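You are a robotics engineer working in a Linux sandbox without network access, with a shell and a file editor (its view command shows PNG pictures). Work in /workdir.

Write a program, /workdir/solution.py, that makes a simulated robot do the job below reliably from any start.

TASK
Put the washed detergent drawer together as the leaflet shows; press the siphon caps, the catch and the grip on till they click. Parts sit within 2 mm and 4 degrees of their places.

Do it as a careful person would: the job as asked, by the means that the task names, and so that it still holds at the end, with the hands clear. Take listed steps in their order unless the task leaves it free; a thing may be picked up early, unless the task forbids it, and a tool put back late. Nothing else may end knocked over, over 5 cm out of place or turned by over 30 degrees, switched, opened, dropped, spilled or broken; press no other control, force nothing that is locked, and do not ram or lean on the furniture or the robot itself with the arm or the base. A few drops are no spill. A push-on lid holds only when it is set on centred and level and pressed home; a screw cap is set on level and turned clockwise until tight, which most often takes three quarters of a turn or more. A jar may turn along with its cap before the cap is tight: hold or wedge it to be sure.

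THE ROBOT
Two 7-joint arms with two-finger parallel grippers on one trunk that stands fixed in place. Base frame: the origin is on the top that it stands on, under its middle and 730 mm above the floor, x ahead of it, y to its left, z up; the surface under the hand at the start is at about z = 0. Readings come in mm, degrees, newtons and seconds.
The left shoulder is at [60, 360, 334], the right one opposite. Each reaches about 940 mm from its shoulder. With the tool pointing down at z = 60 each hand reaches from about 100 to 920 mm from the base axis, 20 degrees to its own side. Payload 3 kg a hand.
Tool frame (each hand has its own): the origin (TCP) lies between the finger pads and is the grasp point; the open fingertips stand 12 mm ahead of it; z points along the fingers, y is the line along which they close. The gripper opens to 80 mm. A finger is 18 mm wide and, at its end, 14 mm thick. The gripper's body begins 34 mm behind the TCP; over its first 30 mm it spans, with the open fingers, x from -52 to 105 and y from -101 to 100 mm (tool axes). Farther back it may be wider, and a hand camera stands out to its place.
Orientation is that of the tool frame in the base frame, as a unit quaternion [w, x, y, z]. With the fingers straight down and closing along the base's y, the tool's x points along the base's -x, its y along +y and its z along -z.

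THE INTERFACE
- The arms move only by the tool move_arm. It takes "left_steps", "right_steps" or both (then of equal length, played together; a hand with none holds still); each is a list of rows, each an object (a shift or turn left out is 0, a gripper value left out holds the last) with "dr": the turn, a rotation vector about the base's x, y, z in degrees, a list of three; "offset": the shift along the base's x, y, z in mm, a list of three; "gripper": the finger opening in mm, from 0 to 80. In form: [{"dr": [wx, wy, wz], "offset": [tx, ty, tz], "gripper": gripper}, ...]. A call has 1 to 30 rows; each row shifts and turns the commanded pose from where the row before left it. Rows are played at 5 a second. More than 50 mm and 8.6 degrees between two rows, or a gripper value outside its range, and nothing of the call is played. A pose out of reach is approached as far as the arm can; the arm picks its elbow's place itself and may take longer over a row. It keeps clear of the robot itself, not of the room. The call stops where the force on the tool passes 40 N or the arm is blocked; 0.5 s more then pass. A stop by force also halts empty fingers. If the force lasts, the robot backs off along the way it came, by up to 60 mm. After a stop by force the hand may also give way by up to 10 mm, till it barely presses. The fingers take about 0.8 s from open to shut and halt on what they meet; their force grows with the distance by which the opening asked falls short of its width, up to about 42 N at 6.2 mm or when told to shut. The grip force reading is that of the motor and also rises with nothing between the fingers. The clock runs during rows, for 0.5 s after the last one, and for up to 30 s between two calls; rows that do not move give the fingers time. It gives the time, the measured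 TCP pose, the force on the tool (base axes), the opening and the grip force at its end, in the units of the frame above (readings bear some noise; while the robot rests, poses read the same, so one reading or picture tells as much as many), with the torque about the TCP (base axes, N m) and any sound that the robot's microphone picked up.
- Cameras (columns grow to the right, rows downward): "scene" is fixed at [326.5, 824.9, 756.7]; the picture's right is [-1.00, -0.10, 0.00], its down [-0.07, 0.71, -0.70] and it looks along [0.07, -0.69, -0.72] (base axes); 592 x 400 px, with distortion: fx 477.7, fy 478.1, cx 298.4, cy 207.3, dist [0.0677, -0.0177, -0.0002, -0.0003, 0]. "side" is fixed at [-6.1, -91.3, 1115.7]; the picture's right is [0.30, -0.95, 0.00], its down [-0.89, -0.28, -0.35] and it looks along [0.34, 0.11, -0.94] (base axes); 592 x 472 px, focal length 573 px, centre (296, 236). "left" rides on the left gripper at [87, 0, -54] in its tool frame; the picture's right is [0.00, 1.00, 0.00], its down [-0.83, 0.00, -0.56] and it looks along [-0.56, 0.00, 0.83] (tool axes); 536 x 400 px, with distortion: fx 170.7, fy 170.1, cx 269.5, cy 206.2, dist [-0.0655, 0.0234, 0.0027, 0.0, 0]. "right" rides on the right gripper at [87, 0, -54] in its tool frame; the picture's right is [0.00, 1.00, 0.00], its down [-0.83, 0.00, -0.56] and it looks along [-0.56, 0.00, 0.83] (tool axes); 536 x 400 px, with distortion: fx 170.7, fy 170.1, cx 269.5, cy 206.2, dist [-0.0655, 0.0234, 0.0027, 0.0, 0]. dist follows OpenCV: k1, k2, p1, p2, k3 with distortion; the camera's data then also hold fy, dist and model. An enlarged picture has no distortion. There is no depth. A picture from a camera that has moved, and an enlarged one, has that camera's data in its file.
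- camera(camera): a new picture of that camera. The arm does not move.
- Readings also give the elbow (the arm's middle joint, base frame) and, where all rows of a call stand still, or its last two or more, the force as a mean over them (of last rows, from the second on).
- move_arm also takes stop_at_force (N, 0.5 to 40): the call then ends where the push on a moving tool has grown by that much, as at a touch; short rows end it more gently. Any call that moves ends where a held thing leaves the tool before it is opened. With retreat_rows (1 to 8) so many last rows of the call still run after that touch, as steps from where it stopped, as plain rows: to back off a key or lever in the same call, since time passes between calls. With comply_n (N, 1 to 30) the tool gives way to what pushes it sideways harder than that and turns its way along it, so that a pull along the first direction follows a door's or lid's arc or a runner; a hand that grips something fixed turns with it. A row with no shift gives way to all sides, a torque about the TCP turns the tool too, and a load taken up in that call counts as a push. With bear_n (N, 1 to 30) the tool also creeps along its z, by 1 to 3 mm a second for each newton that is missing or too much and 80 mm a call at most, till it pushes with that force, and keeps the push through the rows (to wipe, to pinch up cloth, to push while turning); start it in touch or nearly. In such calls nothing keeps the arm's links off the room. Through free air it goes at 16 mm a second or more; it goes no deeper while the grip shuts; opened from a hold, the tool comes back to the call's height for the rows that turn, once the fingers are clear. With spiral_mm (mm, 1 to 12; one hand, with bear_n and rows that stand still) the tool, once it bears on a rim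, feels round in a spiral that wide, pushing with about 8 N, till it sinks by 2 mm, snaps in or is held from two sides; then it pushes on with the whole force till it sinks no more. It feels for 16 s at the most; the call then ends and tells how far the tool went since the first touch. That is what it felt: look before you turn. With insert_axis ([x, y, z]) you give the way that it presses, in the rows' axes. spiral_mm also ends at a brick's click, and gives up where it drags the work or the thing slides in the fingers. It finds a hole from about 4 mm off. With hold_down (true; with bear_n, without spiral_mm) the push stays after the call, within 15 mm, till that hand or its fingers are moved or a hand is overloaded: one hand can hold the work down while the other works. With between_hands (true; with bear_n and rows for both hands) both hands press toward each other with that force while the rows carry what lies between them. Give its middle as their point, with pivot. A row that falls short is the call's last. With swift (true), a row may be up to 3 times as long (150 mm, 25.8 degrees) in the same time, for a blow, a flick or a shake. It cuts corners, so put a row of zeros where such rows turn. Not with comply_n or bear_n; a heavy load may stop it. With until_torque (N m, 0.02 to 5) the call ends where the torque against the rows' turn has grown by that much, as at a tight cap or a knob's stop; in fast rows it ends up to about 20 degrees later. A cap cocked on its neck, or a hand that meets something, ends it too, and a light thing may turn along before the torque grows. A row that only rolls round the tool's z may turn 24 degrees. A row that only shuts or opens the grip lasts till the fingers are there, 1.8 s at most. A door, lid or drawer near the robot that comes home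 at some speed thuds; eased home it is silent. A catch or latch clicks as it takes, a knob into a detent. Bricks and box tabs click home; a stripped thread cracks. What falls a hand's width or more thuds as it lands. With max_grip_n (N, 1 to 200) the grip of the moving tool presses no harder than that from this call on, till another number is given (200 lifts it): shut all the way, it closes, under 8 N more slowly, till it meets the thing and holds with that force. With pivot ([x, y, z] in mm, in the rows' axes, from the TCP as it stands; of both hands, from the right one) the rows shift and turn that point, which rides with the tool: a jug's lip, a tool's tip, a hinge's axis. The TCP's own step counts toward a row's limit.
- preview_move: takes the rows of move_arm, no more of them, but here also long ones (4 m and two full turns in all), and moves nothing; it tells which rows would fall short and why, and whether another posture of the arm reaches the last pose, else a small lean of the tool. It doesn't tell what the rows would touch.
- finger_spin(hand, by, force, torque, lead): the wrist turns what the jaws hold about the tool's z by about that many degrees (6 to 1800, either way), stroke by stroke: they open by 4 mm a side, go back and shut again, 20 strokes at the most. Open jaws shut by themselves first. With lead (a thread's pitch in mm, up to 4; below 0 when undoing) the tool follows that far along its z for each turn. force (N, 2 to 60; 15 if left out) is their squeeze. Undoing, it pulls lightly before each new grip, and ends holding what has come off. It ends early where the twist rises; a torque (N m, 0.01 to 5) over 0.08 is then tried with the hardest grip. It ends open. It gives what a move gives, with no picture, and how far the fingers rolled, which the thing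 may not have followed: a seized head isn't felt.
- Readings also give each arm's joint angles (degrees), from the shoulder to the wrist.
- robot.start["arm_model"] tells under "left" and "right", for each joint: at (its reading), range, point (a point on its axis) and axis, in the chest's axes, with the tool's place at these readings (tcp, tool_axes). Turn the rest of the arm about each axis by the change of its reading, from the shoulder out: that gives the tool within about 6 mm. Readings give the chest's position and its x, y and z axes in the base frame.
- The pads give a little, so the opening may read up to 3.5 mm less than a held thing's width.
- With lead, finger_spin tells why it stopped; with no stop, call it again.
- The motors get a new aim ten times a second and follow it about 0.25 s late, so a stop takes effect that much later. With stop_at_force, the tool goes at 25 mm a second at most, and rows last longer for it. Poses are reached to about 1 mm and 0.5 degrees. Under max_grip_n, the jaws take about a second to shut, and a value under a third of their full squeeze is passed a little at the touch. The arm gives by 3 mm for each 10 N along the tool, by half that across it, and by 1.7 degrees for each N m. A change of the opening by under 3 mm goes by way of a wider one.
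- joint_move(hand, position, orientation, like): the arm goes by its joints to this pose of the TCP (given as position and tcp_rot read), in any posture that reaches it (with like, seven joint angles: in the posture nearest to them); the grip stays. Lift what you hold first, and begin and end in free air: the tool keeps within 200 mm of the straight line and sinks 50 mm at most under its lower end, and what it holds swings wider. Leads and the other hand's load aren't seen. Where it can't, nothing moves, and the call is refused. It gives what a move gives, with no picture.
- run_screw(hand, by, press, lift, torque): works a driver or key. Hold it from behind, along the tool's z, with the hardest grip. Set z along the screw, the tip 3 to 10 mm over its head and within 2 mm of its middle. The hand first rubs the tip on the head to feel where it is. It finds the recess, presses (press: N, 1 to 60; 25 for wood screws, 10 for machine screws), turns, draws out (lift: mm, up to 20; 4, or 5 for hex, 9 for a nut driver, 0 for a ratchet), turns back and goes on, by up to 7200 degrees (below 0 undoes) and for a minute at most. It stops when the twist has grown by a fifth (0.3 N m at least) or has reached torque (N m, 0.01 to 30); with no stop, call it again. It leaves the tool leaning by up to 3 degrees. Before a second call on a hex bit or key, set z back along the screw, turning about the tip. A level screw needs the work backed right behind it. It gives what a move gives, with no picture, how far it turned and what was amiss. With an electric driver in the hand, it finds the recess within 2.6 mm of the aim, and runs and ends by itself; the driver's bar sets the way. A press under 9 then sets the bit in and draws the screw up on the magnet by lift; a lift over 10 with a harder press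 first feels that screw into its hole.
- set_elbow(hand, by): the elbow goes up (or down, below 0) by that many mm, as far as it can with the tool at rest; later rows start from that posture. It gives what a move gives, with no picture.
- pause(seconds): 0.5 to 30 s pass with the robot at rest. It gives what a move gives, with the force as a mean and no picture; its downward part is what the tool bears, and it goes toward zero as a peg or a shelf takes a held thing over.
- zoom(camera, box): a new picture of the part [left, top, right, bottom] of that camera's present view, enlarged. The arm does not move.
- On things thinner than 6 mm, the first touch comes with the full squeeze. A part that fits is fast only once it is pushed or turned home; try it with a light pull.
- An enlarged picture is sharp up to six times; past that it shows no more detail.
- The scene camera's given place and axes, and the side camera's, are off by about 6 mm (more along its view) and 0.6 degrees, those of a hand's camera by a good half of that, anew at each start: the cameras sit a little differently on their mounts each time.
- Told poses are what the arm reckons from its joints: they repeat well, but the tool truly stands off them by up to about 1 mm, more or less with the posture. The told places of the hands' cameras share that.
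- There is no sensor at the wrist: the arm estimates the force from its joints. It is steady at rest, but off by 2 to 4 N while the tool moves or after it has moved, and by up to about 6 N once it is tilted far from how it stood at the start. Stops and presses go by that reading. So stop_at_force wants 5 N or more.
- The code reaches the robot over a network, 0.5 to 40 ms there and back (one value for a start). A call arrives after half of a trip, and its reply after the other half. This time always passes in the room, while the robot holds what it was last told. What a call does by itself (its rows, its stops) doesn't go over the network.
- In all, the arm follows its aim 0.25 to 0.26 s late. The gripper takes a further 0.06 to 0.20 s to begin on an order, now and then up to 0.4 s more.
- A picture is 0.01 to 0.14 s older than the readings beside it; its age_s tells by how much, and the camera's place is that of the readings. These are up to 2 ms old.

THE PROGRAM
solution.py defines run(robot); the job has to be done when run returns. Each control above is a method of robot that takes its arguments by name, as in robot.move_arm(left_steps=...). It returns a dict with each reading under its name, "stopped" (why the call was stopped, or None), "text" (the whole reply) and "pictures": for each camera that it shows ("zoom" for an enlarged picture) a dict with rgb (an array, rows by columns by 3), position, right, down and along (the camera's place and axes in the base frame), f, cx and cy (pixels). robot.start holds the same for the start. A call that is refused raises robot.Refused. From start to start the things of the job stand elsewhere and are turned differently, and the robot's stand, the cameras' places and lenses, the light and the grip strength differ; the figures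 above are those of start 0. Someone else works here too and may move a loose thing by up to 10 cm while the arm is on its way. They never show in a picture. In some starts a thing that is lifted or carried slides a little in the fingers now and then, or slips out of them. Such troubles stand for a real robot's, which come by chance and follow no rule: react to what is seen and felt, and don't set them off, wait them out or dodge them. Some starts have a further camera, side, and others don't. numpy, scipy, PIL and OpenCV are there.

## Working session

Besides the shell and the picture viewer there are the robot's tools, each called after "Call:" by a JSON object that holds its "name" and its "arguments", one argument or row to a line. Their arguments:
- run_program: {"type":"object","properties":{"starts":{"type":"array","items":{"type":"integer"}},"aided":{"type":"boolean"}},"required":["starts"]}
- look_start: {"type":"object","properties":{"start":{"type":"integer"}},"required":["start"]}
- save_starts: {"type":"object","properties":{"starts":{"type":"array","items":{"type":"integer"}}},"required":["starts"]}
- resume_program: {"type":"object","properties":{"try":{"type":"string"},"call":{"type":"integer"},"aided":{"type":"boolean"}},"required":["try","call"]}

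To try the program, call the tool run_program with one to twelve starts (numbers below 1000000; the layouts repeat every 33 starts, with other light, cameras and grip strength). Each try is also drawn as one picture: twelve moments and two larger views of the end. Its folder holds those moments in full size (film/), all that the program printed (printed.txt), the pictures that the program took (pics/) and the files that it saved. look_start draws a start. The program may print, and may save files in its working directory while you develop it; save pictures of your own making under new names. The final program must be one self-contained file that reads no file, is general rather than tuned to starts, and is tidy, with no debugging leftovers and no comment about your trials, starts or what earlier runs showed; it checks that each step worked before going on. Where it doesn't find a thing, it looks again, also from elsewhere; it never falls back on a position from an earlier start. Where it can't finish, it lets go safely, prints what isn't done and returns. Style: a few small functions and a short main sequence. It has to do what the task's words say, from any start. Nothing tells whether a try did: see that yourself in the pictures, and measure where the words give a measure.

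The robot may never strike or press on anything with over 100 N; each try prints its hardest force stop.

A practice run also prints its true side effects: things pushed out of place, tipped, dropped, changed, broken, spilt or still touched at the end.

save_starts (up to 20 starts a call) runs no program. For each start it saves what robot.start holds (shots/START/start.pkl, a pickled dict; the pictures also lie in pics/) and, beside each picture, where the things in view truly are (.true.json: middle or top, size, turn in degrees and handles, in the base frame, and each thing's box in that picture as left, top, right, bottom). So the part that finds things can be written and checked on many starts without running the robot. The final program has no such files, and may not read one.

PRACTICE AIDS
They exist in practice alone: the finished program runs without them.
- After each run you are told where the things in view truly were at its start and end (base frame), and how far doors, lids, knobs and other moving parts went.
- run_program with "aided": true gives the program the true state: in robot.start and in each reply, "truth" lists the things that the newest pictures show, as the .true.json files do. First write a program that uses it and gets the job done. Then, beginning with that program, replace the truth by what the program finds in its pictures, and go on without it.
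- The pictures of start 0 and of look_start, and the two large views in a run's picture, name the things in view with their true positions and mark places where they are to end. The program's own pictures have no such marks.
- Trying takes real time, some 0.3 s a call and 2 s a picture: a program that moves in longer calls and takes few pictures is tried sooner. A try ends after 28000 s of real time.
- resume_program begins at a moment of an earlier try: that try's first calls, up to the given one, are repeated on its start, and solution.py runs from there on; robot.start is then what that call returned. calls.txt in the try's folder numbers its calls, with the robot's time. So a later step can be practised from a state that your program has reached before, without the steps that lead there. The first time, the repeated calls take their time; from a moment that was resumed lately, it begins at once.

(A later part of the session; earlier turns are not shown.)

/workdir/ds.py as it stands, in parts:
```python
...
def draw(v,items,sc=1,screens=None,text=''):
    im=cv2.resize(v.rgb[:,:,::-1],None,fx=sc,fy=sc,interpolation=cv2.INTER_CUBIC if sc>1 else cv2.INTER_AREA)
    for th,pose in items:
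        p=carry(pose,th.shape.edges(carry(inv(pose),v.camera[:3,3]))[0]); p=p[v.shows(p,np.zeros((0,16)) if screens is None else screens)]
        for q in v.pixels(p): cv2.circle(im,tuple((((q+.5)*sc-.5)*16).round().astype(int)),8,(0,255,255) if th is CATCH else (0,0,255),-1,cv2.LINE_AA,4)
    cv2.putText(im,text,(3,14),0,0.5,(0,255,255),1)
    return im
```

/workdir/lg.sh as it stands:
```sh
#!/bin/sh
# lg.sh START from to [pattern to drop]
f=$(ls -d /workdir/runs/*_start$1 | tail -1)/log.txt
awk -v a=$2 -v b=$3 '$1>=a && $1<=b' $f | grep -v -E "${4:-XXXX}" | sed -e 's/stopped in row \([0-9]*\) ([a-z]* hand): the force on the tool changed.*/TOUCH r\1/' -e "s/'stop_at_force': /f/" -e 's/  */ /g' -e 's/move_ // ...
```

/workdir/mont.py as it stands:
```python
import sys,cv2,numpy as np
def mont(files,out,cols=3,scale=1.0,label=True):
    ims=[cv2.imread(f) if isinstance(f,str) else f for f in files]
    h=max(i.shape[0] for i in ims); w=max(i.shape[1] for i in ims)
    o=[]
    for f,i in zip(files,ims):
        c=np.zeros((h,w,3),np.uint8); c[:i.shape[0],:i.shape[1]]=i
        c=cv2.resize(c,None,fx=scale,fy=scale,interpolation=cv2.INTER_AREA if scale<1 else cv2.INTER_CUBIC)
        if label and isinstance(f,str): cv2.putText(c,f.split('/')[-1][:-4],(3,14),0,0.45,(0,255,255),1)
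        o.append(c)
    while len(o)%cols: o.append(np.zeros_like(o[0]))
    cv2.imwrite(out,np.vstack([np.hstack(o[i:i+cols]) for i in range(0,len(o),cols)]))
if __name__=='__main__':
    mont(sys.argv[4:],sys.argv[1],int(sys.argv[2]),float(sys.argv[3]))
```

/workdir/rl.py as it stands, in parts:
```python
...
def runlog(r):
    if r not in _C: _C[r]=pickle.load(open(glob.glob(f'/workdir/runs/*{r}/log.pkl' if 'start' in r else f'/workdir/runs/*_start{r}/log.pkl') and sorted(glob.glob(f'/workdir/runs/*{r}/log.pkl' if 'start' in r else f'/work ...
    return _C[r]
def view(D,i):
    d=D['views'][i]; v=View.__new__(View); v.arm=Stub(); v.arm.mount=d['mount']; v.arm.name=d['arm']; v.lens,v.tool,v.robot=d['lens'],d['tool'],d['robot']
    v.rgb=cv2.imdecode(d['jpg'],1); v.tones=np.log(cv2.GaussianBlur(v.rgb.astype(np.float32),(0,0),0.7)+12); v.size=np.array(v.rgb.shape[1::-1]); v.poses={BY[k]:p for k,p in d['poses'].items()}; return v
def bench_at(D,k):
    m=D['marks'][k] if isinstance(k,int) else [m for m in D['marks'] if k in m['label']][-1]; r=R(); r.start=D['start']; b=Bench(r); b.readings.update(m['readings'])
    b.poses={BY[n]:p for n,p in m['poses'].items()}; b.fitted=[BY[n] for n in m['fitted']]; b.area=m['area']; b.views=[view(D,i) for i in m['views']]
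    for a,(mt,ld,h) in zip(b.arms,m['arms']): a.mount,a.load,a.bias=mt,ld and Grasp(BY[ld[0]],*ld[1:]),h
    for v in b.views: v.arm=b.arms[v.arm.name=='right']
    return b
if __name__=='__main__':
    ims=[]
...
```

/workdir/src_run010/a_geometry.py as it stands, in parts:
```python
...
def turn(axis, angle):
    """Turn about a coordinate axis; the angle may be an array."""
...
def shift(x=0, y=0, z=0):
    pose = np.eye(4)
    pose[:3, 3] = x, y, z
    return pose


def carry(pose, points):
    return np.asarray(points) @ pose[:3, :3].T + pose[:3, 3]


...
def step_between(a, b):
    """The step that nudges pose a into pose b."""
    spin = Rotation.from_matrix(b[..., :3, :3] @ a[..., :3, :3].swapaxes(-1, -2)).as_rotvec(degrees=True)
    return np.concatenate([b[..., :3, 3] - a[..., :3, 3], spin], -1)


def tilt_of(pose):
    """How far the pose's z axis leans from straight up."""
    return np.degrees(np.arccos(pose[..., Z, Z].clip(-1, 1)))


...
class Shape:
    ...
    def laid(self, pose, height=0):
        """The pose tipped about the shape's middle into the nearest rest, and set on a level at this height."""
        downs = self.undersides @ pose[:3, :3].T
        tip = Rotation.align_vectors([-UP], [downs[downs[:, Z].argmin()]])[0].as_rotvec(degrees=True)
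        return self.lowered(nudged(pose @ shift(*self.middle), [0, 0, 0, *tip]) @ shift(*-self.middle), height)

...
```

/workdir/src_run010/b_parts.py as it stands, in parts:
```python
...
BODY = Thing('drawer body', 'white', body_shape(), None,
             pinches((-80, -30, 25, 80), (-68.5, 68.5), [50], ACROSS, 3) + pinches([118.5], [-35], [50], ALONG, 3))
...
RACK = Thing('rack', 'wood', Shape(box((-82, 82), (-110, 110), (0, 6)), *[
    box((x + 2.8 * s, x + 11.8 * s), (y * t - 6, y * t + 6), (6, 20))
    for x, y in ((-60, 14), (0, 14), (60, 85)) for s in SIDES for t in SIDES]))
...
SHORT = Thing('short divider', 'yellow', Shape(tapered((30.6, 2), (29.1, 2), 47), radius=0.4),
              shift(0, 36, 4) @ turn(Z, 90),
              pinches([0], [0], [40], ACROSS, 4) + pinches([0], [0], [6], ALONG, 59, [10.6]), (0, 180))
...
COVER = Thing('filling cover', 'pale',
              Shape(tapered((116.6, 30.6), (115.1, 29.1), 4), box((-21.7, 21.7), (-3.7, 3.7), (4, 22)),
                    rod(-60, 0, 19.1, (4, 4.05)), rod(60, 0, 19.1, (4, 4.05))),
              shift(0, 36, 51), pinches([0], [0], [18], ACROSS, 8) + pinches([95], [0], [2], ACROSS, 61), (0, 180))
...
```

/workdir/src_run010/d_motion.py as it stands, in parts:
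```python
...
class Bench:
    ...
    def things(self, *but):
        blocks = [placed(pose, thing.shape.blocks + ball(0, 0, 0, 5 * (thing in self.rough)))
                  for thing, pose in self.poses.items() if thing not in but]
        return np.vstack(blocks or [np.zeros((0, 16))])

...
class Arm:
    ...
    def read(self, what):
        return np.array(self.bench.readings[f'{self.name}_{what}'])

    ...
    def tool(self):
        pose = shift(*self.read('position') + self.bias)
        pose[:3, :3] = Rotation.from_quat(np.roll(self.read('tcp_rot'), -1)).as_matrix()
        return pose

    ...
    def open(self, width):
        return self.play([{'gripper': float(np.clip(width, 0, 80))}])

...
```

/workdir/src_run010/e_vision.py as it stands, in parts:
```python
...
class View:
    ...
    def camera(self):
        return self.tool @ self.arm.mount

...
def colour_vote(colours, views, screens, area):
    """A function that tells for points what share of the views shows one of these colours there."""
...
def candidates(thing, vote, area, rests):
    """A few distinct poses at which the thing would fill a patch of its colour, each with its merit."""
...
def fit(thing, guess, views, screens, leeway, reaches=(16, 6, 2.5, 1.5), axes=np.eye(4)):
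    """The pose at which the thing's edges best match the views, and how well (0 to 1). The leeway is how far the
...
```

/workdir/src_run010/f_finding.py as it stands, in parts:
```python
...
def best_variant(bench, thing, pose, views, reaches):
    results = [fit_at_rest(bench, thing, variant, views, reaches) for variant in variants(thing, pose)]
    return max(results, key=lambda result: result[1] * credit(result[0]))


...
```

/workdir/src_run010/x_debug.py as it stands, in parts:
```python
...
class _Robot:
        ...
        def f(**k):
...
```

```bash
cd /workdir && cat ds.py && grep -n -E "^ *[0-9]+ +[0-9]+ (>|<)|truth.*short" runs/010_start34/log.txt | awk '$2>95' | sed -n 1,70p | cut -c1-170
```

```text
"""offline access to the collected pictures through the program's own classes"""
import glob,pickle,time,sys,os
os.environ['OPENBLAS_NUM_THREADS']='1'
import numpy as np
np.set_printoptions(suppress=True,precision=2,linewidth=170)
for f in sorted(glob.glob('/workdir/src/[a-h]_*.py')): exec(compile(open(f).read(),f,'exec'))
from mont import mont
NAMES={'detergent drawer body':BODY,'leaflet':LEAFLET,'long divider':LONG,'short divider':SHORT,'liquid gate':GATE,'filling cover':COVER,'front panel':PANEL,'pull grip':GRIP,'release catch':CATCH}
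ALL=[LEAFLET,BODY,RACK]+STEPS; BY={t.name:t for t in ALL}
def true_poses(truth):
    out={}; caps=[STEPS[3],STEPS[4]]
    for t in truth:
        th=NAMES.get(t['name']) or caps.pop(0)
        tilt=90 if t['tilt']>45 else 0
        out[th]=shift(*t['centre'])@turn(Z,t['yaw'])@turn(X,tilt)@shift(*-th.shape.middle)
    if SHORT in out: out[RACK]=shift(*out[SHORT][:2,3])
    return out
class R: pass
def dataset(n,run='008'):
    L,S=pickle.load(open(f'/workdir/runs/{run}_start{n}/log.pkl','rb')); r=R(); r.start=S; b=Bench(r); V=[]
    for l in L:
        b.readings.update(l['state']); v=View(b.arms[l['cam']=='right'],l); v.tag=l['tag']; V.append(v)
    return b,V,true_poses(S['truth'])
RUNS=[35,37,42,44,50,52,57,59,63,65]
def draw(v,items,sc=1,screens=None,text=''):
    im=cv2.resize(v.rgb[:,:,::-1],None,fx=sc,fy=sc,interpolation=cv2.INTER_CUBIC if sc>1 else cv2.INTER_AREA)
    for th,pose in items:
        p=carry(pose,th.shape.edges(carry(inv(pose),v.camera[:3,3]))[0]); p=p[v.shows(p,np.zeros((0,16)) if screens is None else screens)]
        for q in v.pixels(p): cv2.circle(im,tuple((((q+.5)*sc-.5)*16).round().astype(int)),8,(0,255,255) if th is CATCH else (0,0,255),-1,cv2.LINE_AA,4)
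    cv2.putText(im,text,(3,14),0,0.5,(0,255,255),1)
    return im
199: 113   205    truth short divider (348.0, 425.0, 30.0) -91.0 0
201: 114   206    truth short divider (347.0, 424.0, 75.0) -91.0 1
203: 114   209 < pick left cpu 0 
204: 114   209 > next_move short divider
205: 114   209 < next_move short divider cpu 0 
206: 114   209 > insert left
207: 115   209    truth short divider (390.0, 447.0, 8.0) -101.0 90
209: 115   211 < FAILED insert left : the short divider slipped out of the fingers
210: 115   211 > next_move short divider
211: 115   211 > inspect short divider
213: 116   212 < FAILED inspect short divider : the left arm was stopped on its way
214: 116   212 < FAILED next_move short divider : the left arm was stopped on its way
215: 116   212 > survey
230: 138   241 < survey cpu 1 
231: 138   241 > search short divider
232: 138   241 < search short divider cpu 5 [371.2 427.3   6.2] yaw -28.4 tilt 0.0
233: 138   241 > search liquid gate
234: 138   241 < search liquid gate cpu 3 [289.8 426.3   6. ] yaw 90.4 tilt 0.0
235: 138   241 > search blue siphon cap
236: 138   241 < search blue siphon cap cpu 3 [ 480.  -150.1    0.1] yaw -58.9 tilt 0.0
237: 138   241 > search green siphon cap
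238: 138   241 < search green siphon cap cpu 3 [243.6 -31.1  -0. ] yaw 112.7 tilt 0.0
239: 138   241 > search filling cover
240: 138   241 < search filling cover cpu 4 [ 303.9 -372.3   -0.5] yaw -16.1 tilt 0.0
241: 138   241 > search release catch
242: 138   241 < search release catch cpu 10 [263.1  27.2  -0.4] yaw 1.1 tilt 0.0
243: 138   241 > search front panel
244: 138   241 < search front panel cpu 8 [ 552.3 -255.1    0.1] yaw -83.0 tilt 0.0
245: 138   241 > search pull grip
246: 138   241 < search pull grip cpu 7 [420.2 -38.1  -0. ] yaw 172.0 tilt 0.0
247: 138   241 > inspect drawer body
253: 140   273 < inspect drawer body cpu 3 True
254: 140   273 > next_move short divider
255: 140   273 > inspect short divider
268: 149   292 < inspect short divider cpu 1 False
269: 149   292 > look_around
288: 171   320 < look_around cpu 1 
289: 171   320 > search short divider
290: 171   320 < search short divider cpu 3 [382.9 454.7   6. ] yaw -89.8 tilt 0.0
291: 171   320 > inspect short divider
300: 176   330 < inspect short divider cpu 1 False
301: 176   330 > inspect short divider
329: 185   346 < inspect short divider cpu 1 False
330: 185   346 > inspect short divider
357: 193   358 < inspect short divider cpu 1 False
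358: 193   358 > survey
373: 215   388 < survey cpu 0 
374: 215   388 > search short divider
375: 215   388 < search short divider cpu 6 [372.1 425.6   6.1] yaw -26.7 tilt 0.0
376: 215   388 > inspect short divider
389: 224   412 < inspect short divider cpu 1 False
390: 224   412 > inspect short divider
398: 228   417 < inspect short divider cpu 1 False
399: 228   417 > inspect short divider
426: 236   431 < inspect short divider cpu 1 False
427: 236   431 > inspect short divider
454: 244   444 < inspect short divider cpu 1 False
455: 244   444 < FAILED next_move short divider : the short divider was not found
456: 244   444 > next_move short divider
457: 244   444 > inspect short divider
473: 256   468 < inspect short divider cpu 1 False
474: 256   468 > look_around
493: 278   496 < look_around cpu 1 
494: 278   496 > search short divider
495: 278   496 < search short divider cpu 3 [384.5 452.3   5.9] yaw -84.3 tilt 0.0
496: 278   496 > inspect short divider
505: 283   506 < inspect short divider cpu 1 False
506: 283   506 > inspect short divider
534: 292   524 < inspect short divider cpu 1 False
535: 292   524 > inspect short divider
```

```bash
cd /workdir && cat > t_s.py <<'E'
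from rl import *
import ds
D=runlog('34')
ks=[i for i,m in enumerate(D['marks']) if m['label']=='search short divider']
print(ks)
for k in ks[2:4]:
    b=bench_at(D,k); thing=SHORT
    rests={}
    for pose in [np.eye(4), turn(X, 90), turn(Y, 90), turn(X, 150)]:
        rest = thing.shape.laid(pose)
        print(carry(rest, thing.shape.corners)[:, Z].max(), tilt_of(rest))
        rests.setdefault(round(carry(rest, thing.shape.corners)[:, Z].max() / 8), rest)
    vote = colour_vote({'yellow'}, b.views, b.things(RACK, thing), b.area)
    op=candidates(thing,vote,b.area,rests.values())
    for m,p in op:
        q,mt=best_variant(b,thing,p,b.views,(16,16))
        print(round(m,2),carry(p,thing.shape.middle),tilt_of(p).round(),'->',round(mt,2),carry(q,thing.shape.middle),tilt_of(q).round())
E
python3 t_s.py
```

```text
[7, 33, 45, 50, 58, 64, 72]
47.0 0.0
4.0 90.0
47.000000000000014 0.0
4.000000000000009 89.99999999999999
0.61 [387.84 443.73   2.  ] 90.0 -> 0 [387.84 443.73   2.  ] 90.0
0.61 [387.85 443.77   2.  ] 90.0 -> 0 [387.85 443.77   2.  ] 90.0
0.38 [382.01 447.27  23.5 ] 0.0 -> 0.14 [383.13 451.57  29.65] 0.0
0.27 [410.85 445.65   2.  ] 90.0 -> 0.5 [405.32 447.12   4.8 ] 87.0
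47.0 0.0
4.0 90.0
47.000000000000014 0.0
4.000000000000009 89.99999999999999
0.76 [386.16 448.22   2.  ] 90.0 -> 0 [386.16 448.22   2.  ] 90.0
0.76 [386.08 448.06   2.  ] 90.0 -> 0 [386.08 448.06   2.  ] 90.0
0.59 [383.71 424.26  23.5 ] 0.0 -> 0.21 [371.97 424.93  29.67] 0.0
0.42 [389.23 473.39   2.  ] 90.0 -> 0 [389.23 473.39   2.  ] 90.0
0.38 [386.46 452.87  23.5 ] 0.0 -> 0.11 [389.49 456.15  29.52] 0.0
```

```bash
cd /workdir && ls runs/010_start39 | head -20; ls runs/010_start39/film | head -30; cat runs/010_start39/printed.txt; for s in 39 47 40 46 25; do echo == $s; awk '/> insert/{f=1} /> press_home|FAILED insert/{f=0} f&&/ fit /&&!/drawer body/{print $1,$4,$7,$8,$9,$10,$11,$12,$13,$14,$15,$16,$17,$18,$19}' runs/010_start$s/log.txt | grep -E "cover|panel|grip" | cut -c1-90; done
```

```text
calls.txt
film
film.png
log.pkl
log.txt
pics
printed.txt
solution.py
00_0s.png
01_24s.png
02_62s.png
03_113s.png
04_147s.png
05_186s.png
06_218s.png
07_277s.png
08_342s.png
09_424s.png
10_532s.png
11_635s.png
214 the filling cover has moved in the fingers
231 the filling cover did not go in
239 the filling cover has moved in the fingers
319 the front panel has moved in the fingers
real 763 cpu 146
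== 39
214 65 filling cover match 0.22 moved [-0.2 -1.8 -0.7 -1.9 0.2 -0.1] [402.3 74.2
217 66 filling cover match 0.53 moved [-3.8 3.6 1.7 0.3 -0.3 0.1] [400.3 77.6
221 69 filling cover match 0.21 moved [ 1.3 0.1 0.1 0. -0. 0.2] [403.3
235 70 filling cover match 0.58 moved [-3.5 2.7 0.6 0. -0.2 -0.3] [400.4 77.3
239 73 filling cover match 0.18 moved [ 1. 0.7 0.3 0. -0. 0.2] [403.7
263 80 filling cover match 0.58 moved [ 0.3 -0.4 -0.5 -0.1 -0.1 -0. ]
319 146 front panel match 0.25 moved [ 0.3 1.2 0.9 -0.4 -0.2 0.5] [384.5
322 147 front panel match 0.30 moved [-1.2 -0.8 -5. 0.1 -0.9 0.2] [382. 202.8
327 150 front panel match 0.24 moved [ 0.5 2.6 -0.1 -0.8 0.2 -0. ]
366 191 pull grip match 0.44 moved [ 0.7 -1. -0.5 0. 2. 0.5] [387.8
== 47
220 65 filling cover match 0.59 moved [-1.3 -0.4 0.6 -0.1 0. -0.3] [421.9 9.2
276 197 front panel match 0.31 moved [-0.4 0.5 0.5 -0.3 0.4 0.1] [372.1 131.6
313 258 pull grip match 0.53 moved [ 0.5 -0.3 -0.2 -0. -0.4 0.9] [371.9
== 40
219 81 filling cover match 0.67 moved [-0.2 -0.1 0.1 0.1 -0. -0.3] [204.2 125.7
281 141 front panel match 0.36 moved [0.8 0.5 0.2 0.3 0. 0.1] [168.3 -1.
316 182 pull grip match 0.40 moved [ 1.5 -1.5 1.3 0.1 0.3 0.3] [163.9
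== 46
227 81 filling cover match 0.55 moved [-1.6 -0.9 -0.2 0.1 -0.1 0.1] [306.6 6.2
278 141 front panel match 0.41 moved [ 1.1 0.3 0.5 -0.1 -0.1 0. ]
303 154 pull grip match 0.48 moved [ 0.7 1. -0. -0.1 -0.4 -0.2] [
== 25
245 78 filling cover match 0.62 moved [-0.9 -1.1 0.3 0. 0.1 0.1] [248.7 -31.2
301 144 front panel match 0.27 moved [ 1.1 0.3 0.3 0.4 0. -0.2] [122.1
327 157 front panel match 0.31 moved [ 0. -1.2 0.2 0.3 -0.2 -0.1] [122.2
361 182 pull grip match 0.40 moved [-1.5 -1.1 -1.5 -0.7 0.3 0.7] [116.2 3.7
```

```bash
cd /workdir && python3 rl.py 39 3 0.6 f65 f69 47:f65 f146 f147 46:f141 && python3 -c "
from PIL import Image; print(Image.open('/workdir/pics/m.png').size)"
```

```text
(966, 476)
```

View /workdir/pics/m.png

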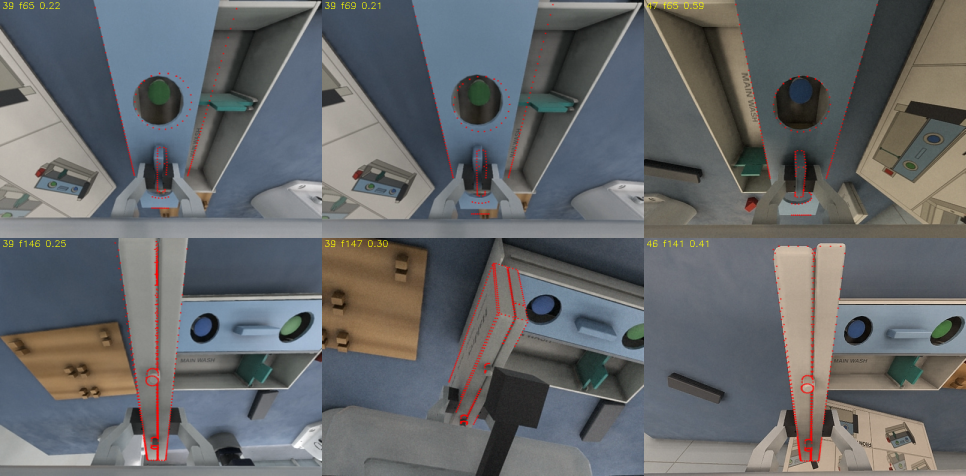

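```bash
cd /workdir && cat > t_s.py <<'E'
from rl import *
ims=[]
for r,i in (('39',65),('39',69),('47',65)):
    D=runlog(r); f=D['fits'][i]; v=view(D,f['view'])
    print(r,v.lens.round(1).tolist(),v.size, 'inhand',(inv(v.tool)@f['guess']).round(2)[:3].tolist(), 'mount',v.arm.mount[:3,3])
    ims.append(draw(v,[(COVER,f['guess'])],1,f['screens'],r))
    for lee in ((5,5,5,3,3,3),):
        p,m=fit(COVER,f['guess'],[v],f['screens'],lee,(16,8,3,1.5,1),v.tool)
        print(m,(inv(v.tool)@p)[:3,3], step_between(inv(v.tool)@f['guess'],inv(v.tool)@p))
        ims.append(draw(v,[(COVER,p)],1,f['screens'],r))
mont(ims[:4],'pics/m.png',2,1)
E
python3 t_s.py; ./lg.sh 39 200 216 'swing|joint'
```

```text
39 [[170.4, 0.0, 265.0], [0.0, 170.4, 225.8], [0.0, 0.0, 1.0]] [536 396] inhand [[-1.0, -0.0, 0.0, 0.69], [-0.0, 1.0, -0.0, 0.76], [-0.0, -0.0, -1.0, 17.38]] mount [ 84.46  -1.12 -56.68]
0.6421850708245755 [-0.04 -1.62 24.12] [-0.73 -2.38  6.74 -0.08 -0.32 -0.76]
39 [[173.6, 0.0, 259.7], [0.0, 173.6, 225.8], [0.0, 0.0, 1.0]] [536 396] inhand [[-1.0, 0.0, 0.0, 0.25], [0.0, 1.0, -0.0, 2.79], [-0.0, -0.0, -1.0, 16.86]] mount [ 84.46  -1.12 -56.68]
0.6588391129407286 [ 0.03 -1.42 24.08] [-0.22 -4.21  7.23  0.14 -0.28 -0.39]
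47 [[175.5, 0.0, 247.5], [0.0, 175.5, 224.4], [0.0, 0.0, 1.0]] [536 396] inhand [[-1.0, 0.0, 0.0, 0.45], [0.0, 1.0, 0.0, 0.56], [-0.0, 0.0, -1.0, 19.2]] mount [ 84.88  -6.31 -54.35]
0.5908969946826277 [ 0.25 -0.79 18.61] [-0.21 -1.35 -0.58  0.03 -0.04  0.37]
 201 344 fit 59 view 49 filling cover match 0.64 moved [-0.3 0.6 -0.4 -0.1 0. 0.6] [ 417.9 -321.7 -0.4] yaw 64.4 tilt 0.1
 201 344 fit 60 view 49 filling cover match 0.30 moved [ 21.3 -16.3 1.7 8.7 5.4 -1.9] [ 434.1 -335.9 22. ] yaw -118.5 tilt 25.5
 201 344 fit 61 view 49 filling cover match 0.65 moved [ 0. -0. -0.3 -0.1 -0. -0.1] [ 418. -321.7 -0.3] yaw 64.3 tilt 0.1
 201 344 fit 62 view 49 filling cover match 0.24 moved [-1.7 -1. -0.4 -0.2 -1.4 -0.5] [ 410.7 -320. 19.9] yaw -116.2 tilt 35.1
 201 344 < inspect filling cover cpu 1 True
 201 344 < next_move filling cover cpu 3 
 201 344 > pick right
 204 352 fit 63 view 50 filling cover match 0.81 moved [ 1. -0.1 -0. -0. 0. -0.1] [ 418.9 -321.7 -0. ] yaw 64.2 tilt 0.0
 205 352 grab r 1 [0 0 0] -> [418.3, -321.3, 77.9] F [0.0, -0.1, 0.0] w 23.4 
 206 353 approach r 6 [ 1.2 0.2 -29.5] {f12} -> [419.1, -321.6, 48.6] F [-0.1, -0.5, 0.0] w 23.4 
 207 355 approach r 4 [ 0.4 0.4 -18.2] {f12} -> [419.2, -321.5, 30.4] F [0.3, -0.4, 0.2] w 23.4 
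 208 356 approach r 3 [ 0.2 0.3 -12. ] {f12} -> [420.5, -320.8, 17.9] F [-0.1, -0.5, 0.3] w 23.4 
 209 358 truth filling cover (420.0, -322.0, 11.0) -116.0 0
 209 358 grab r 1 [0 0 0] -> [420.4, -320.9, 18.0] F [-1.0, -0.9, -0.3] w 7.4 
 210 358 truth filling cover (419.0, -322.0, 44.0) -116.0 0
 210 358 pick r 4 [ 0. 0. 33.] -> [419.1, -320.9, 51.2] F [-0.1, -0.7, -1.9] w 7.4 
 210 360 < pick right cpu 0 
 210 360 > next_move filling cover
 210 360 < next_move filling cover cpu 0 
 210 360 > insert right
 211 360 truth filling cover (496.0, -105.0, 92.0) -106.0 4
 212 361 truth filling cover (404.0, 77.0, 92.0) -94.0 0
 213 363 fit 64 view 51 drawer body match 0.66 moved [ 1.3 -1.2 -0.4 0. 0.3 -0.2] [368.5 78. -0.4] yaw -94.4 tilt 0.3
 214 363 truth filling cover (403.0, 77.0, 92.0) -94.0 0
 214 363 fit 65 view 52 filling cover match 0.22 moved [-0.2 -1.8 -0.7 -1.9 0.2 -0.1] [402.3 74.2 86.4] yaw 85.7 tilt 2.1
 214 363 < FAILED insert right : the filling cover has moved in the fingers
 214 363 > next_move filling cover
 214 363 < next_move filling cover cpu 0 
 214 363 > insert right
 215 363 truth filling cover (405.0, 76.0, 92.0) -94.0 0
 215 364 > observe right
```

View /workdir/pics/m.png

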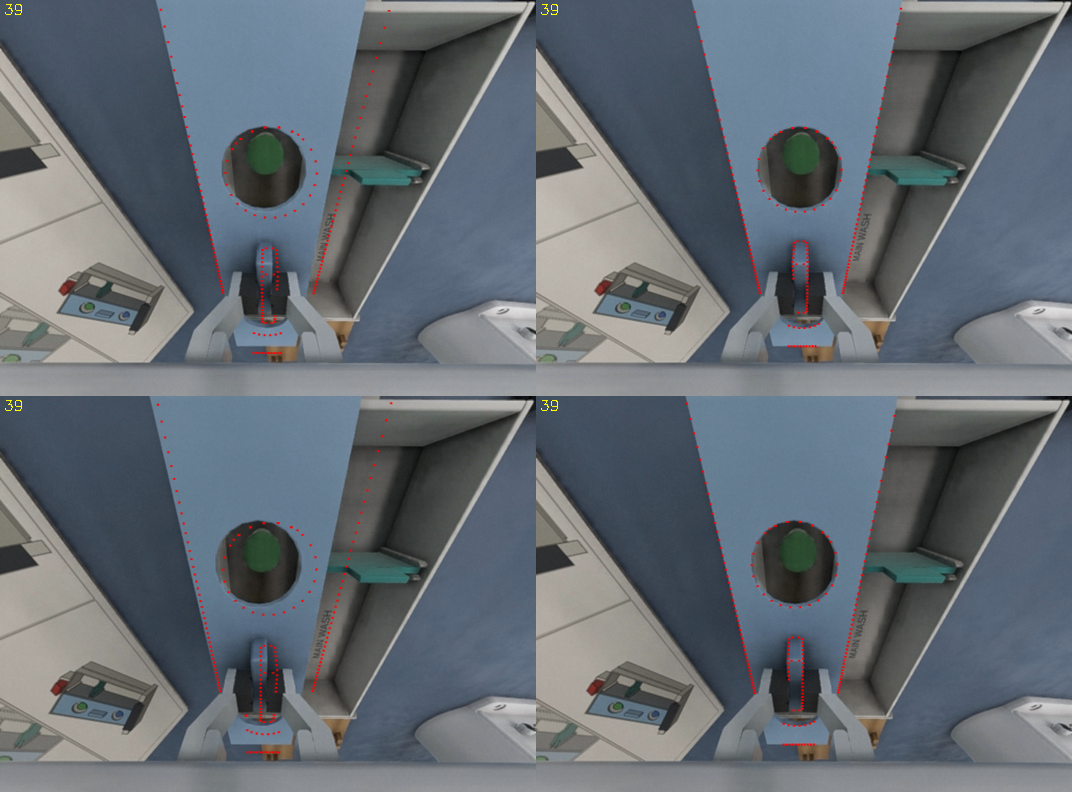

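```bash
cd /workdir && cat > t_s.py <<'E'
from rl import *
ims=[]
D=runlog('39')
for i in (66,):
    f=D['fits'][i]; v=view(D,f['view'])
    ims.append(draw(v,[(COVER,f['pose'])],1,f['screens'],'logged'))
    for dz in (0,-4,-7):
        p,m=fit(COVER,shift(z=dz)@f['guess'],[v],f['screens'],*f['a'])
        print(dz,m,step_between(f['guess'],p))
    ims.append(draw(v,[(COVER,p)],1,f['screens'],'from -7'))
mont(ims[:4],'pics/m.png',2,1)
for r in '39 47 40 46 25 34'.split():
    D=runlog(r)
    for i,f in enumerate(D['fits']):
        if len(f['a'])==3 and f['a'][1]==(6,2.5,1.5,1):
            v=view(D,f['view']); th=BY[f['thing']]
            p,m=fit(th,f['guess'],[v],f['screens'],(3,1.5,5,.7,3,.7),(12,6,2.5,1.5,1),v.tool)
            print(r,i,th.name[-8:],'%.2f'%f['match'],step_between(inv(v.tool)@f['guess'],inv(v.tool)@f['pose']).round(1),'| %.2f'%m,step_between(inv(v.tool)@f['guess'],inv(v.tool)@p).round(1), (inv(p)@v.tool)[:3,3].round(1))
E
python3 t_s.py
```

```text
0 0.5323915402350561 [-3.82  3.55  1.67  0.29 -0.33  0.14]
-4 0.5256131685086551 [-3.51  3.52  0.83  0.54 -0.41  0.2 ]
-7 0.5060302985821973 [-3.02  3.47 -0.29  0.81 -0.65  0.29]
39 22  divider 0.62 [-0.3 -0.1  0.4  0.1 -0.   0.1] | 0.62 [-0.6 -0.1  0.9  0.1 -0.5  0.1] [-21.   -0.6  42.7]
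39 31  divider 0.48 [-0.8  1.5 -0.6 -0.4  0.   0. ] | 0.59 [-1.1  1.6  0.7 -0.5  1.6  0. ] [-4.8  1.6 43.8]
39 40 uid gate 0.41 [ 0.3 -0.3  0.7 -0.7 -0.1 -0.2] | 0.56 [-2.  -0.3  3.2 -0.7  0.2 -0.3] [-6.   1.6 53.7]
39 51 phon cap 0.47 [-0.2 -1.   0.  -0.1  0.1  0. ] | 0.46 [-0.2 -1.  -0.  -0.1  0.1  0. ] [ 1.2 -1.2 27. ]
39 58 phon cap 0.49 [ 0.4 -1.7  1.5 -0.5  0.8  0. ] | 0.48 [ 0.3 -1.7  1.5 -0.6  0.9  0.1] [-1.7  0.1 29. ]
39 65 ng cover 0.22 [ 1.8  0.1  0.7 -0.   1.9  0.1] | 0.64 [-0.8 -2.4  6.7 -0.  -0.3 -0.8] [ 0.1  1.7 24.1]
39 69 ng cover 0.21 [-0.2 -1.2 -0.1  0.  -0.  -0.2] | 0.66 [-0.2 -4.2  7.3  0.1 -0.3 -0.4] [ 0.2  1.3 24.1]
39 73 ng cover 0.18 [-0.7 -0.9 -0.2  0.  -0.  -0.2] | 0.66 [-0.1 -4.1  7.7  0.1  0.1 -0.2] [ 0.1  1.3 23.6]
39 80 ng cover 0.58 [-0.4  0.3  0.5 -0.1 -0.1  0. ] | 0.58 [-0.4  0.3  0.5 -0.3 -0.1  0. ] [-0.1  0.2 18.8]
39 133 se catch 0.64 [ 0.8  0.9 -0.9 -0.2  0.6  0.2] | 0.66 [ 0.8  0.9 -0.9 -0.2  0.7  0.2] [ 0.5 -0.6 15.9]
39 146 nt panel 0.25 [ 0.2 -1.2 -0.9 -0.3  0.3 -0.5] | 0.29 [ 0.5 -0.9 -1.3 -0.5  0.1 -0.6] [  1.6 -19.1  66.6]
39 150 nt panel 0.24 [ 0.3 -2.7  0.1 -0.8 -0.1  0. ] | 0.36 [ 0.9 -3.5 -5.  -0.8 -1.7  0.3] [  1.5 -18.5  67.1]
39 191 ull grip 0.44 [ 0.8  0.9  0.5 -0.1 -2.  -0.5] | 0.45 [ 0.7  0.9  0.5 -0.2 -2.  -0.5] [-0.1 -1.2 15.7]
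47 22  divider 0.45 [-1.2  0.6  0.2  0.5  0.1 -0.2] | 0.48 [-1.7  0.7  1.6  0.4 -0.4 -0.2] [-21.8   0.5  42. ]
47 33  divider 0.32 [ 0.4  0.3 -0.5 -0.4 -0.1 -0.3] | 0.26 [-2.2  0.7 -0.3 -0.8  5.3 -0.4] [ 6.6  0.4 40.3]
47 42 uid gate 0.37 [-0.2  0.2 -0.1 -0.3  0.   0.1] | 0.55 [-4.3  0.5  6.7 -0.3  1.7 -0.2] [10.9  0.5 60.9]
47 51 phon cap 0.47 [-0.6 -1.4  0.4 -0.1  0.1 -0. ] | 0.48 [-0.6 -1.4  0.4 -0.1  0.1 -0. ] [ 0.6 -0.6 27.3]
47 58 phon cap 0.45 [-0.2 -1.2  0.9  0.1  0.2 -0. ] | 0.45 [-0.2 -1.2  1.   0.1  0.2 -0.1] [-1.1 -0.3 28.1]
47 65 ng cover 0.59 [-0.2 -1.3 -0.6  0.  -0.1  0.3] | 0.60 [-0.2 -1.3 -0.6 -0.  -0.   0.3] [ 0.3  0.7 18.6]
47 190 se catch 0.76 [-0.  -1.8 -0.1  0.2  0.8  0.3] | 0.78 [-0.  -1.8 -0.1  0.3  0.8  0.4] [-0.5  0.6 16.1]
47 197 nt panel 0.31 [ 0.3  0.5 -0.5  0.2  0.4 -0.1] | 0.29 [-0.   0.4  0.7  0.1  0.4 -0.2] [  0.5 -20.8  68.5]
47 258 ull grip 0.53 [-0.4 -0.3  0.2  0.1 -0.4 -0.9] | 0.54 [-0.4 -0.4  0.2  0.1 -0.4 -0.9] [-0.5 -0.6 16. ]
40 34  divider 0.44 [-0.3 -0.2 -0.   0.3  0.1 -0.3] | 0.55 [-2.3 -0.5  1.5  0.7  0.3 -0.3] [26.4 -0.  50.6]
40 43  divider 0.54 [ 0.1  0.1 -0.2  0.2  0.   0.1] | 0.59 [ 0.9  0.1  0.5  0.2  3.4 -0.1] [-2.   0.1 38.8]
40 52 uid gate 0.39 [-0.5 -1.1 -0.5 -0.1  0.   0. ] | 0.50 [-3.9 -1.1  0.3 -0.1 -2.1  0.2] [-7.2  0.  56.9]
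40 67 phon cap 0.34 [-0.3  1.  -0.5 -0.4 -0.5 -0. ] | 0.35 [-0.3  1.  -0.5 -0.4 -0.5 -0. ] [-0.1 -0.1 27. ]
40 74 phon cap 0.45 [-1.  -0.8  0.   0.1 -0.1 -0. ] | 0.43 [-1.  -0.8  0.   0.1 -0.1 -0.1] [-0.3 -0.4 27.7]
40 81 ng cover 0.67 [ 0.2  0.1 -0.1  0.  -0.1  0.3] | 0.67 [ 0.2  0.2 -0.1  0.2 -0.1  0.3] [-0.6  0.1 17.7]
40 134 se catch 0.47 [ 0.1  0.1 -0.9 -0.1 -0.9 -0.1] | 0.48 [ 0.   0.1 -0.9 -0.2 -1.1 -0.2] [-0.4  0.  14.5]
40 141 nt panel 0.36 [ 0.4 -0.8 -0.2  0.2 -0.2 -0.1] | 0.35 [ 0.7 -1.2 -0.1  0.5 -0.   0. ] [ -0.1 -19.1  68.1]
40 182 ull grip 0.40 [ 2.1  0.5 -1.3 -0.1 -0.3 -0.3] | 0.41 [ 2.1  0.5 -1.3 -0.2 -0.3 -0.4] [ 0.5  2.1 14.2]
46 40  divider 0.60 [-0.4  0.3  0.3  0.1  0.   0.4] | 0.69 [-0.6  0.2  0.5  0.1 -0.2  0.4] [-22.2  -0.8  41.9]
46 49  divider 0.57 [-0.2  0.5 -0.8 -0.3  0.1 -0.1] | 0.56 [-0.   0.5 -1.8 -0.4  1.5 -0.1] [ 1.2  0.6 38.7]
46 58 uid gate 0.63 [-1.2  2.3 -1.4 -0.9  0.2  0.6] | 0.66 [-1.1  2.5 -1.7 -1.   0.3  0.5] [ 2.7  0.7 54.7]
46 67 phon cap 0.37 [-0.5 -0.3  0.1 -0.2  0.1 -0. ] | 0.38 [-0.6 -0.3  0.1 -0.2  0.1 -0. ] [-1.5  0.1 27.8]
46 74 phon cap 0.42 [-0.  -1.  -0.4 -0.1  0.1  0. ] | 0.41 [-0.  -1.  -0.5 -0.1  0.1  0.1] [-1.   0.5 27. ]
46 81 ng cover 0.55 [-0.8 -1.6  0.2 -0.1  0.1 -0.1] | 0.55 [-0.8 -1.7  0.2 -0.3  0.1 -0. ] [-1.1  0.8 18.1]
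46 134 se catch 0.38 [-0.1 -0.7 -0.  -0.  -0.5 -0.2] | 0.41 [-0.3 -0.7  0.   0.1 -0.9 -0.6] [-0.7 -0.6 15.9]
46 141 nt panel 0.41 [-1.1  0.2 -0.5  0.1 -0.1 -0. ] | 0.41 [-1.3  0.1 -0.6  0.2 -0.3 -0. ] [ -0.9 -19.1  67.2]
46 154 ull grip 0.48 [-0.8  0.9  0.   0.1 -0.4  0.2] | 0.47 [-0.8  0.9  0.   0.1 -0.4  0.2] [-0.6 -0.  16.3]
25 22  divider 0.31 [ 0.  -1.3  0.  -0.  -0.  -0.2] | 0.55 [-3.9 -1.9  5.5  0.3 -2.7 -0.4] [-21.5   1.   43.6]
25 31  divider 0.34 [-0.4 -0.2 -0.6 -0.2  0.   0. ] | 0.34 [-1.6 -0.3  1.8 -0.   5.  -0.3] [ 5.7 -0.8 42.4]
25 42 uid gate 0.35 [-0.9  0.7 -0.8 -0.4  0.1 -0.1] | 0.64 [-4.6  0.5  3.6 -0.8  0.2  0.3] [-6.7  1.1 59.4]
25 58 phon cap 0.43 [-0.1  1.7 -0.1 -0.   0.3 -0. ] | 0.43 [-0.1  1.7 -0.1 -0.1  0.3 -0. ] [-0.9 -0.4 27.3]
25 71 phon cap 0.42 [-0.6  1.1  0.1 -0.1  0.6  0. ] | 0.42 [-0.8  1.2  0.2 -0.1  0.5  0.1] [ 0.3 -1.3 27. ]
25 78 ng cover 0.62 [-0.3  1.4 -0.2 -0.  -0.1 -0.1] | 0.61 [-0.3  1.4 -0.2 -0.1 -0.1 -0.1] [-2.2 -1.  23.9]
25 131 se catch 0.52 [ 0.4 -1.1 -1.3 -0.1 -0.8  0.1] | 0.54 [ 0.5 -1.1 -1.4 -0.1 -0.8  0.1] [-0.2 -0.8 15. ]
25 144 nt panel 0.27 [-0.8 -0.8 -0.3 -0.2 -0.4  0.2] | 0.27 [-0.8 -0.7 -0.3 -0.3 -0.5  0.2] [-0.7 59.6 74.3]
25 157 nt panel 0.31 [-1.   0.6 -0.2 -0.   0.4  0.1] | 0.32 [-1.4  0.7 -0.7 -0.  -0.2  0.1] [-0.9 60.8 67. ]
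25 182 ull grip 0.40 [-1.7 -0.7  1.5 -0.1 -0.8 -0.6] | 0.45 [-2.2 -0.7  1.7 -0.2 -1.  -0.6] [ 1.  47.7 24.4]
34 23  divider 0.26 [ 0.  -0.1  0.3  0.5 -0.  -0.6] | 0.58 [ 1.6  0.3  6.1 -0.5  1.9 -0.5] [23.6 -1.9 46.6]
```

View /workdir/pics/m.png

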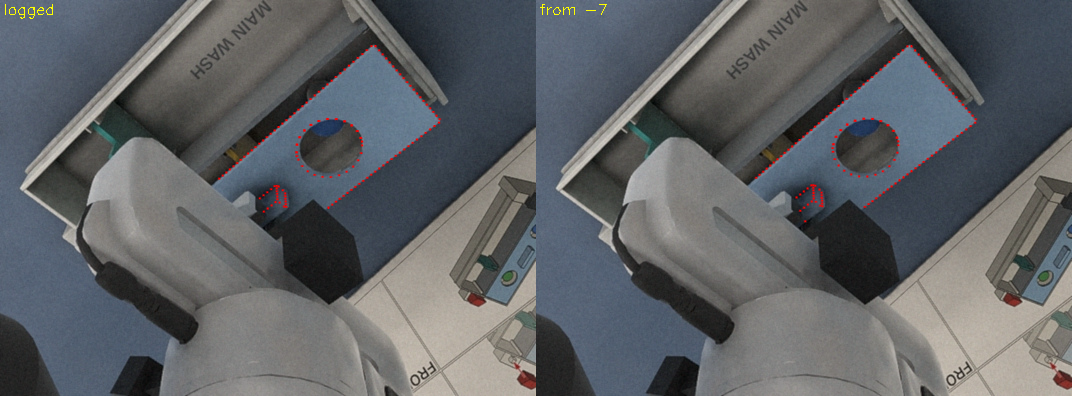

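```bash
cd /workdir && cat >> rl.py <<'E'
E
python3 - <<'E'
s=open('/workdir/rl.py').read()
s=s.replace("if __name__=='__main__':","""def rundir(r): return sorted(glob.glob(f'/workdir/runs/*{r}' if 'start' in r else f'/workdir/runs/*_start{r}'))[-1]
def truth_at(r,n):
    import re
    T={}
    for l in open(rundir(r)+'/log.txt'):
        m=re.match(r' *(\\d+) +\\d+ +truth (.*) \\((.*)\\) (\\S+) (\\S+)',l)
        if m and int(m[1])<=n: T[m[2]]=(np.array(eval(m[3])),float(m[4]),float(m[5]))
    return T
if __name__=='__main__':""")
open('/workdir/rl.py','w').write(s)
E
cat > t_s.py <<'E'
from rl import *
for r in '39 47 40 46 25 34'.split():
    D=runlog(r); F=D['fits']
    for i,f in enumerate(F):
        if len(f['a'])==3 and f['a'][1]==(6,2.5,1.5,1) and f['a'][0][0]==0.7:
            v=view(D,f['view']); th=BY[f['thing']]; side=view(D,F[i-3]['view']); body=F[i-1]['pose']
            side.tool=body@inv(F[i-2]['pose'])@side.tool
            g=F[i-3]['guess']; T=truth_at(r,D['views'][f['view']]['n'])
            def err(p):
                e=(carry(p,th.shape.middle)-carry(body,BODY.shape.middle))-(T[th.name][0]-T['detergent drawer body'][0]); return (e@v.tool[:3,:3]).round(1)
            out=''
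            for vs in ([v],[side,v]):
                p,m=fit(th,g,vs,f['screens'],(3,1.5,5,.7,3,.7),(14,6,2.5,1.5,1),v.tool)
                out+=' | %.2f %s %s'%(m,err(p),step_between(inv(v.tool)@g,inv(v.tool)@p).round(1)[[0,2,4]])
            print(r,i,th.name[:5],'old',err(f['pose']),out,'ang %.0f'%np.degrees(np.arccos(side.camera[:3,2]@v.camera[:3,2])))
E
python3 t_s.py
```

```text
39 22 long  old [ 0.6  0.1 -0.5]  | 0.53 [ 1.9 -0.2 -0.6] [ 0.9  0.1 -0.3] | 0.48 [ 0.8  0.2 -0.7] [-0.1 -0.1 -0. ] ang 71
39 31 short old [-1.9 -0.3  0.8]  | 0.46 [-2.5 -0.2 -0.2] [-2.3  1.3  5.2] | 0.44 [ 0.1 -0.3 -1.2] [-2.   0.4 -0.6] ang 24
39 40 liqui old [ 1.3 -0.6 -2.2]  | 0.46 [-0.2 -0.6 -0.2] [-4.4  0.7  0.6] | 0.41 [ 0.2 -0.8 -0.8] [-4.2  0.2  0.4] ang 24
39 69 filli old [-0.7  3.3 -8.4]  | 0.65 [-0.7  0.3 -1.1] [-0.8  5.8 -0.4] | 0.38 [-0.   0.9 -1.1] [-0.1  5.9 -0.4] ang 62
39 73 filli old [-2.   3.1 -8.2]  | 0.64 [-1.3 -0.1 -0.3] [0.  7.5 0.1] | 0.46 [-0.8 -0.3 -0.5] [ 0.5  7.3 -0. ] ang 62
39 150 front old [-5.1  1.   4.9]  | 0.29 [-2.8 -0.1 -1. ] [ 1.7 -0.8  0.1] | 0.27 [-0.7  0.7 -5.4] [ 3.2 -5.2 -0.7] ang 15
47 22 long  old [-0.2 -0.1 -2.1]  | 0.48 [-0.4 -0.1 -0.7] [-0.4  0.5 -0.6] | 0.42 [-0.1  0.  -0.3] [0.2 0.9 0. ] ang 25
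47 33 short old [ 0.1 -0.2 -0.7]  | 0.31 [-6.2  0.2 -0.7] [-2.3  0.9  6.2] | 0.44 [-1.1  0.5 -2.8] [ 0.4 -1.   0.2] ang 60
47 42 liqui old [-1.  -0.4 -0.1]  | 0.54 [-5.8 -0.   6.4] [-7.5  7.3  2. ] | 0.50 [-0.9 -0.3 -0.4] [-3.6  0.5  0.2] ang 60
40 34 long  old [-0.8  0.2 -0. ]  | 0.53 [-2.1 -0.1  0.9] [-0.1  7.7 -1.1] | 0.53 [-0.9 -0.1  0.2] [ 1.1  7.  -1.4] ang 39
40 43 short old [ 0.8  0.3 -3.1]  | 0.60 [ 0.2  0.3 -2.7] [-0.  -1.2  2.4] | 0.35 [ 1.3  0.4 -2. ] [-0.  -0.6 -0.4] ang 10
40 52 liqui old [-1.8  0.3  1.2]  | 0.43 [-0.9  0.2  0.7] [-5.2  0.6 -0.5] | 0.47 [ 1.2  0.4 -2.7] [-3.7 -2.8 -1.7] ang 11
46 40 long  old [ 0.   0.2 -0.5]  | 0.73 [-1.  -0.2 -4.2] [-1.8 -3.1 -2.3] | 0.52 [ 0.2  0.1 -0.3] [0.5 0.8 0.1] ang 73
46 49 short old [-0.3  0.1 -1.5]  | 0.54 [-0.3  0.1 -1.9] [ 1.6 -1.   2.4] | 0.55 [ 0.1  0.1 -1.3] [ 1.  -0.4 -0.1] ang 30
46 58 liqui old [-2.4 -0.1  1. ]  | 0.66 [-2.3 -0.   0.6] [-1.7  0.5 -0.4] | 0.47 [ 0.2 -0.3 -1.4] [ 0.6 -1.5 -0.5] ang 30
25 22 long  old [ 2.1  0.2 -6.4]  | 0.56 [-0.5 -0.5 -1. ] [-0.7  1.9 -0.9] | 0.43 [-0.1 -0.7  0. ] [-0.1  2.9 -0.4] ang 27
25 31 short old [ 0.1  1.  -1.8]  | 0.56 [-2.3  1.   0.7] [-1.4  1.2  5.8] | 0.56 [ 0.7  1.  -0.9] [-0.6 -0.2  0.5] ang 65
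25 42 liqui old [-0.4  0.2 -0.6]  | 0.67 [-5.5  0.1  5.8] [-7.4  6.8  1.5] | 0.42 [-0.   0.1 -1.1] [-2.3 -0.   0.8] ang 65
34 23 long  old [-2.4 -0.8 -6.1]  | 0.37 [-3.3 -0.4  0.2] [-0.5  5.7  0.3] | 0.42 [-2.1 -0.3 -1. ] [-0.1  4.5 -1.5] ang 58
```

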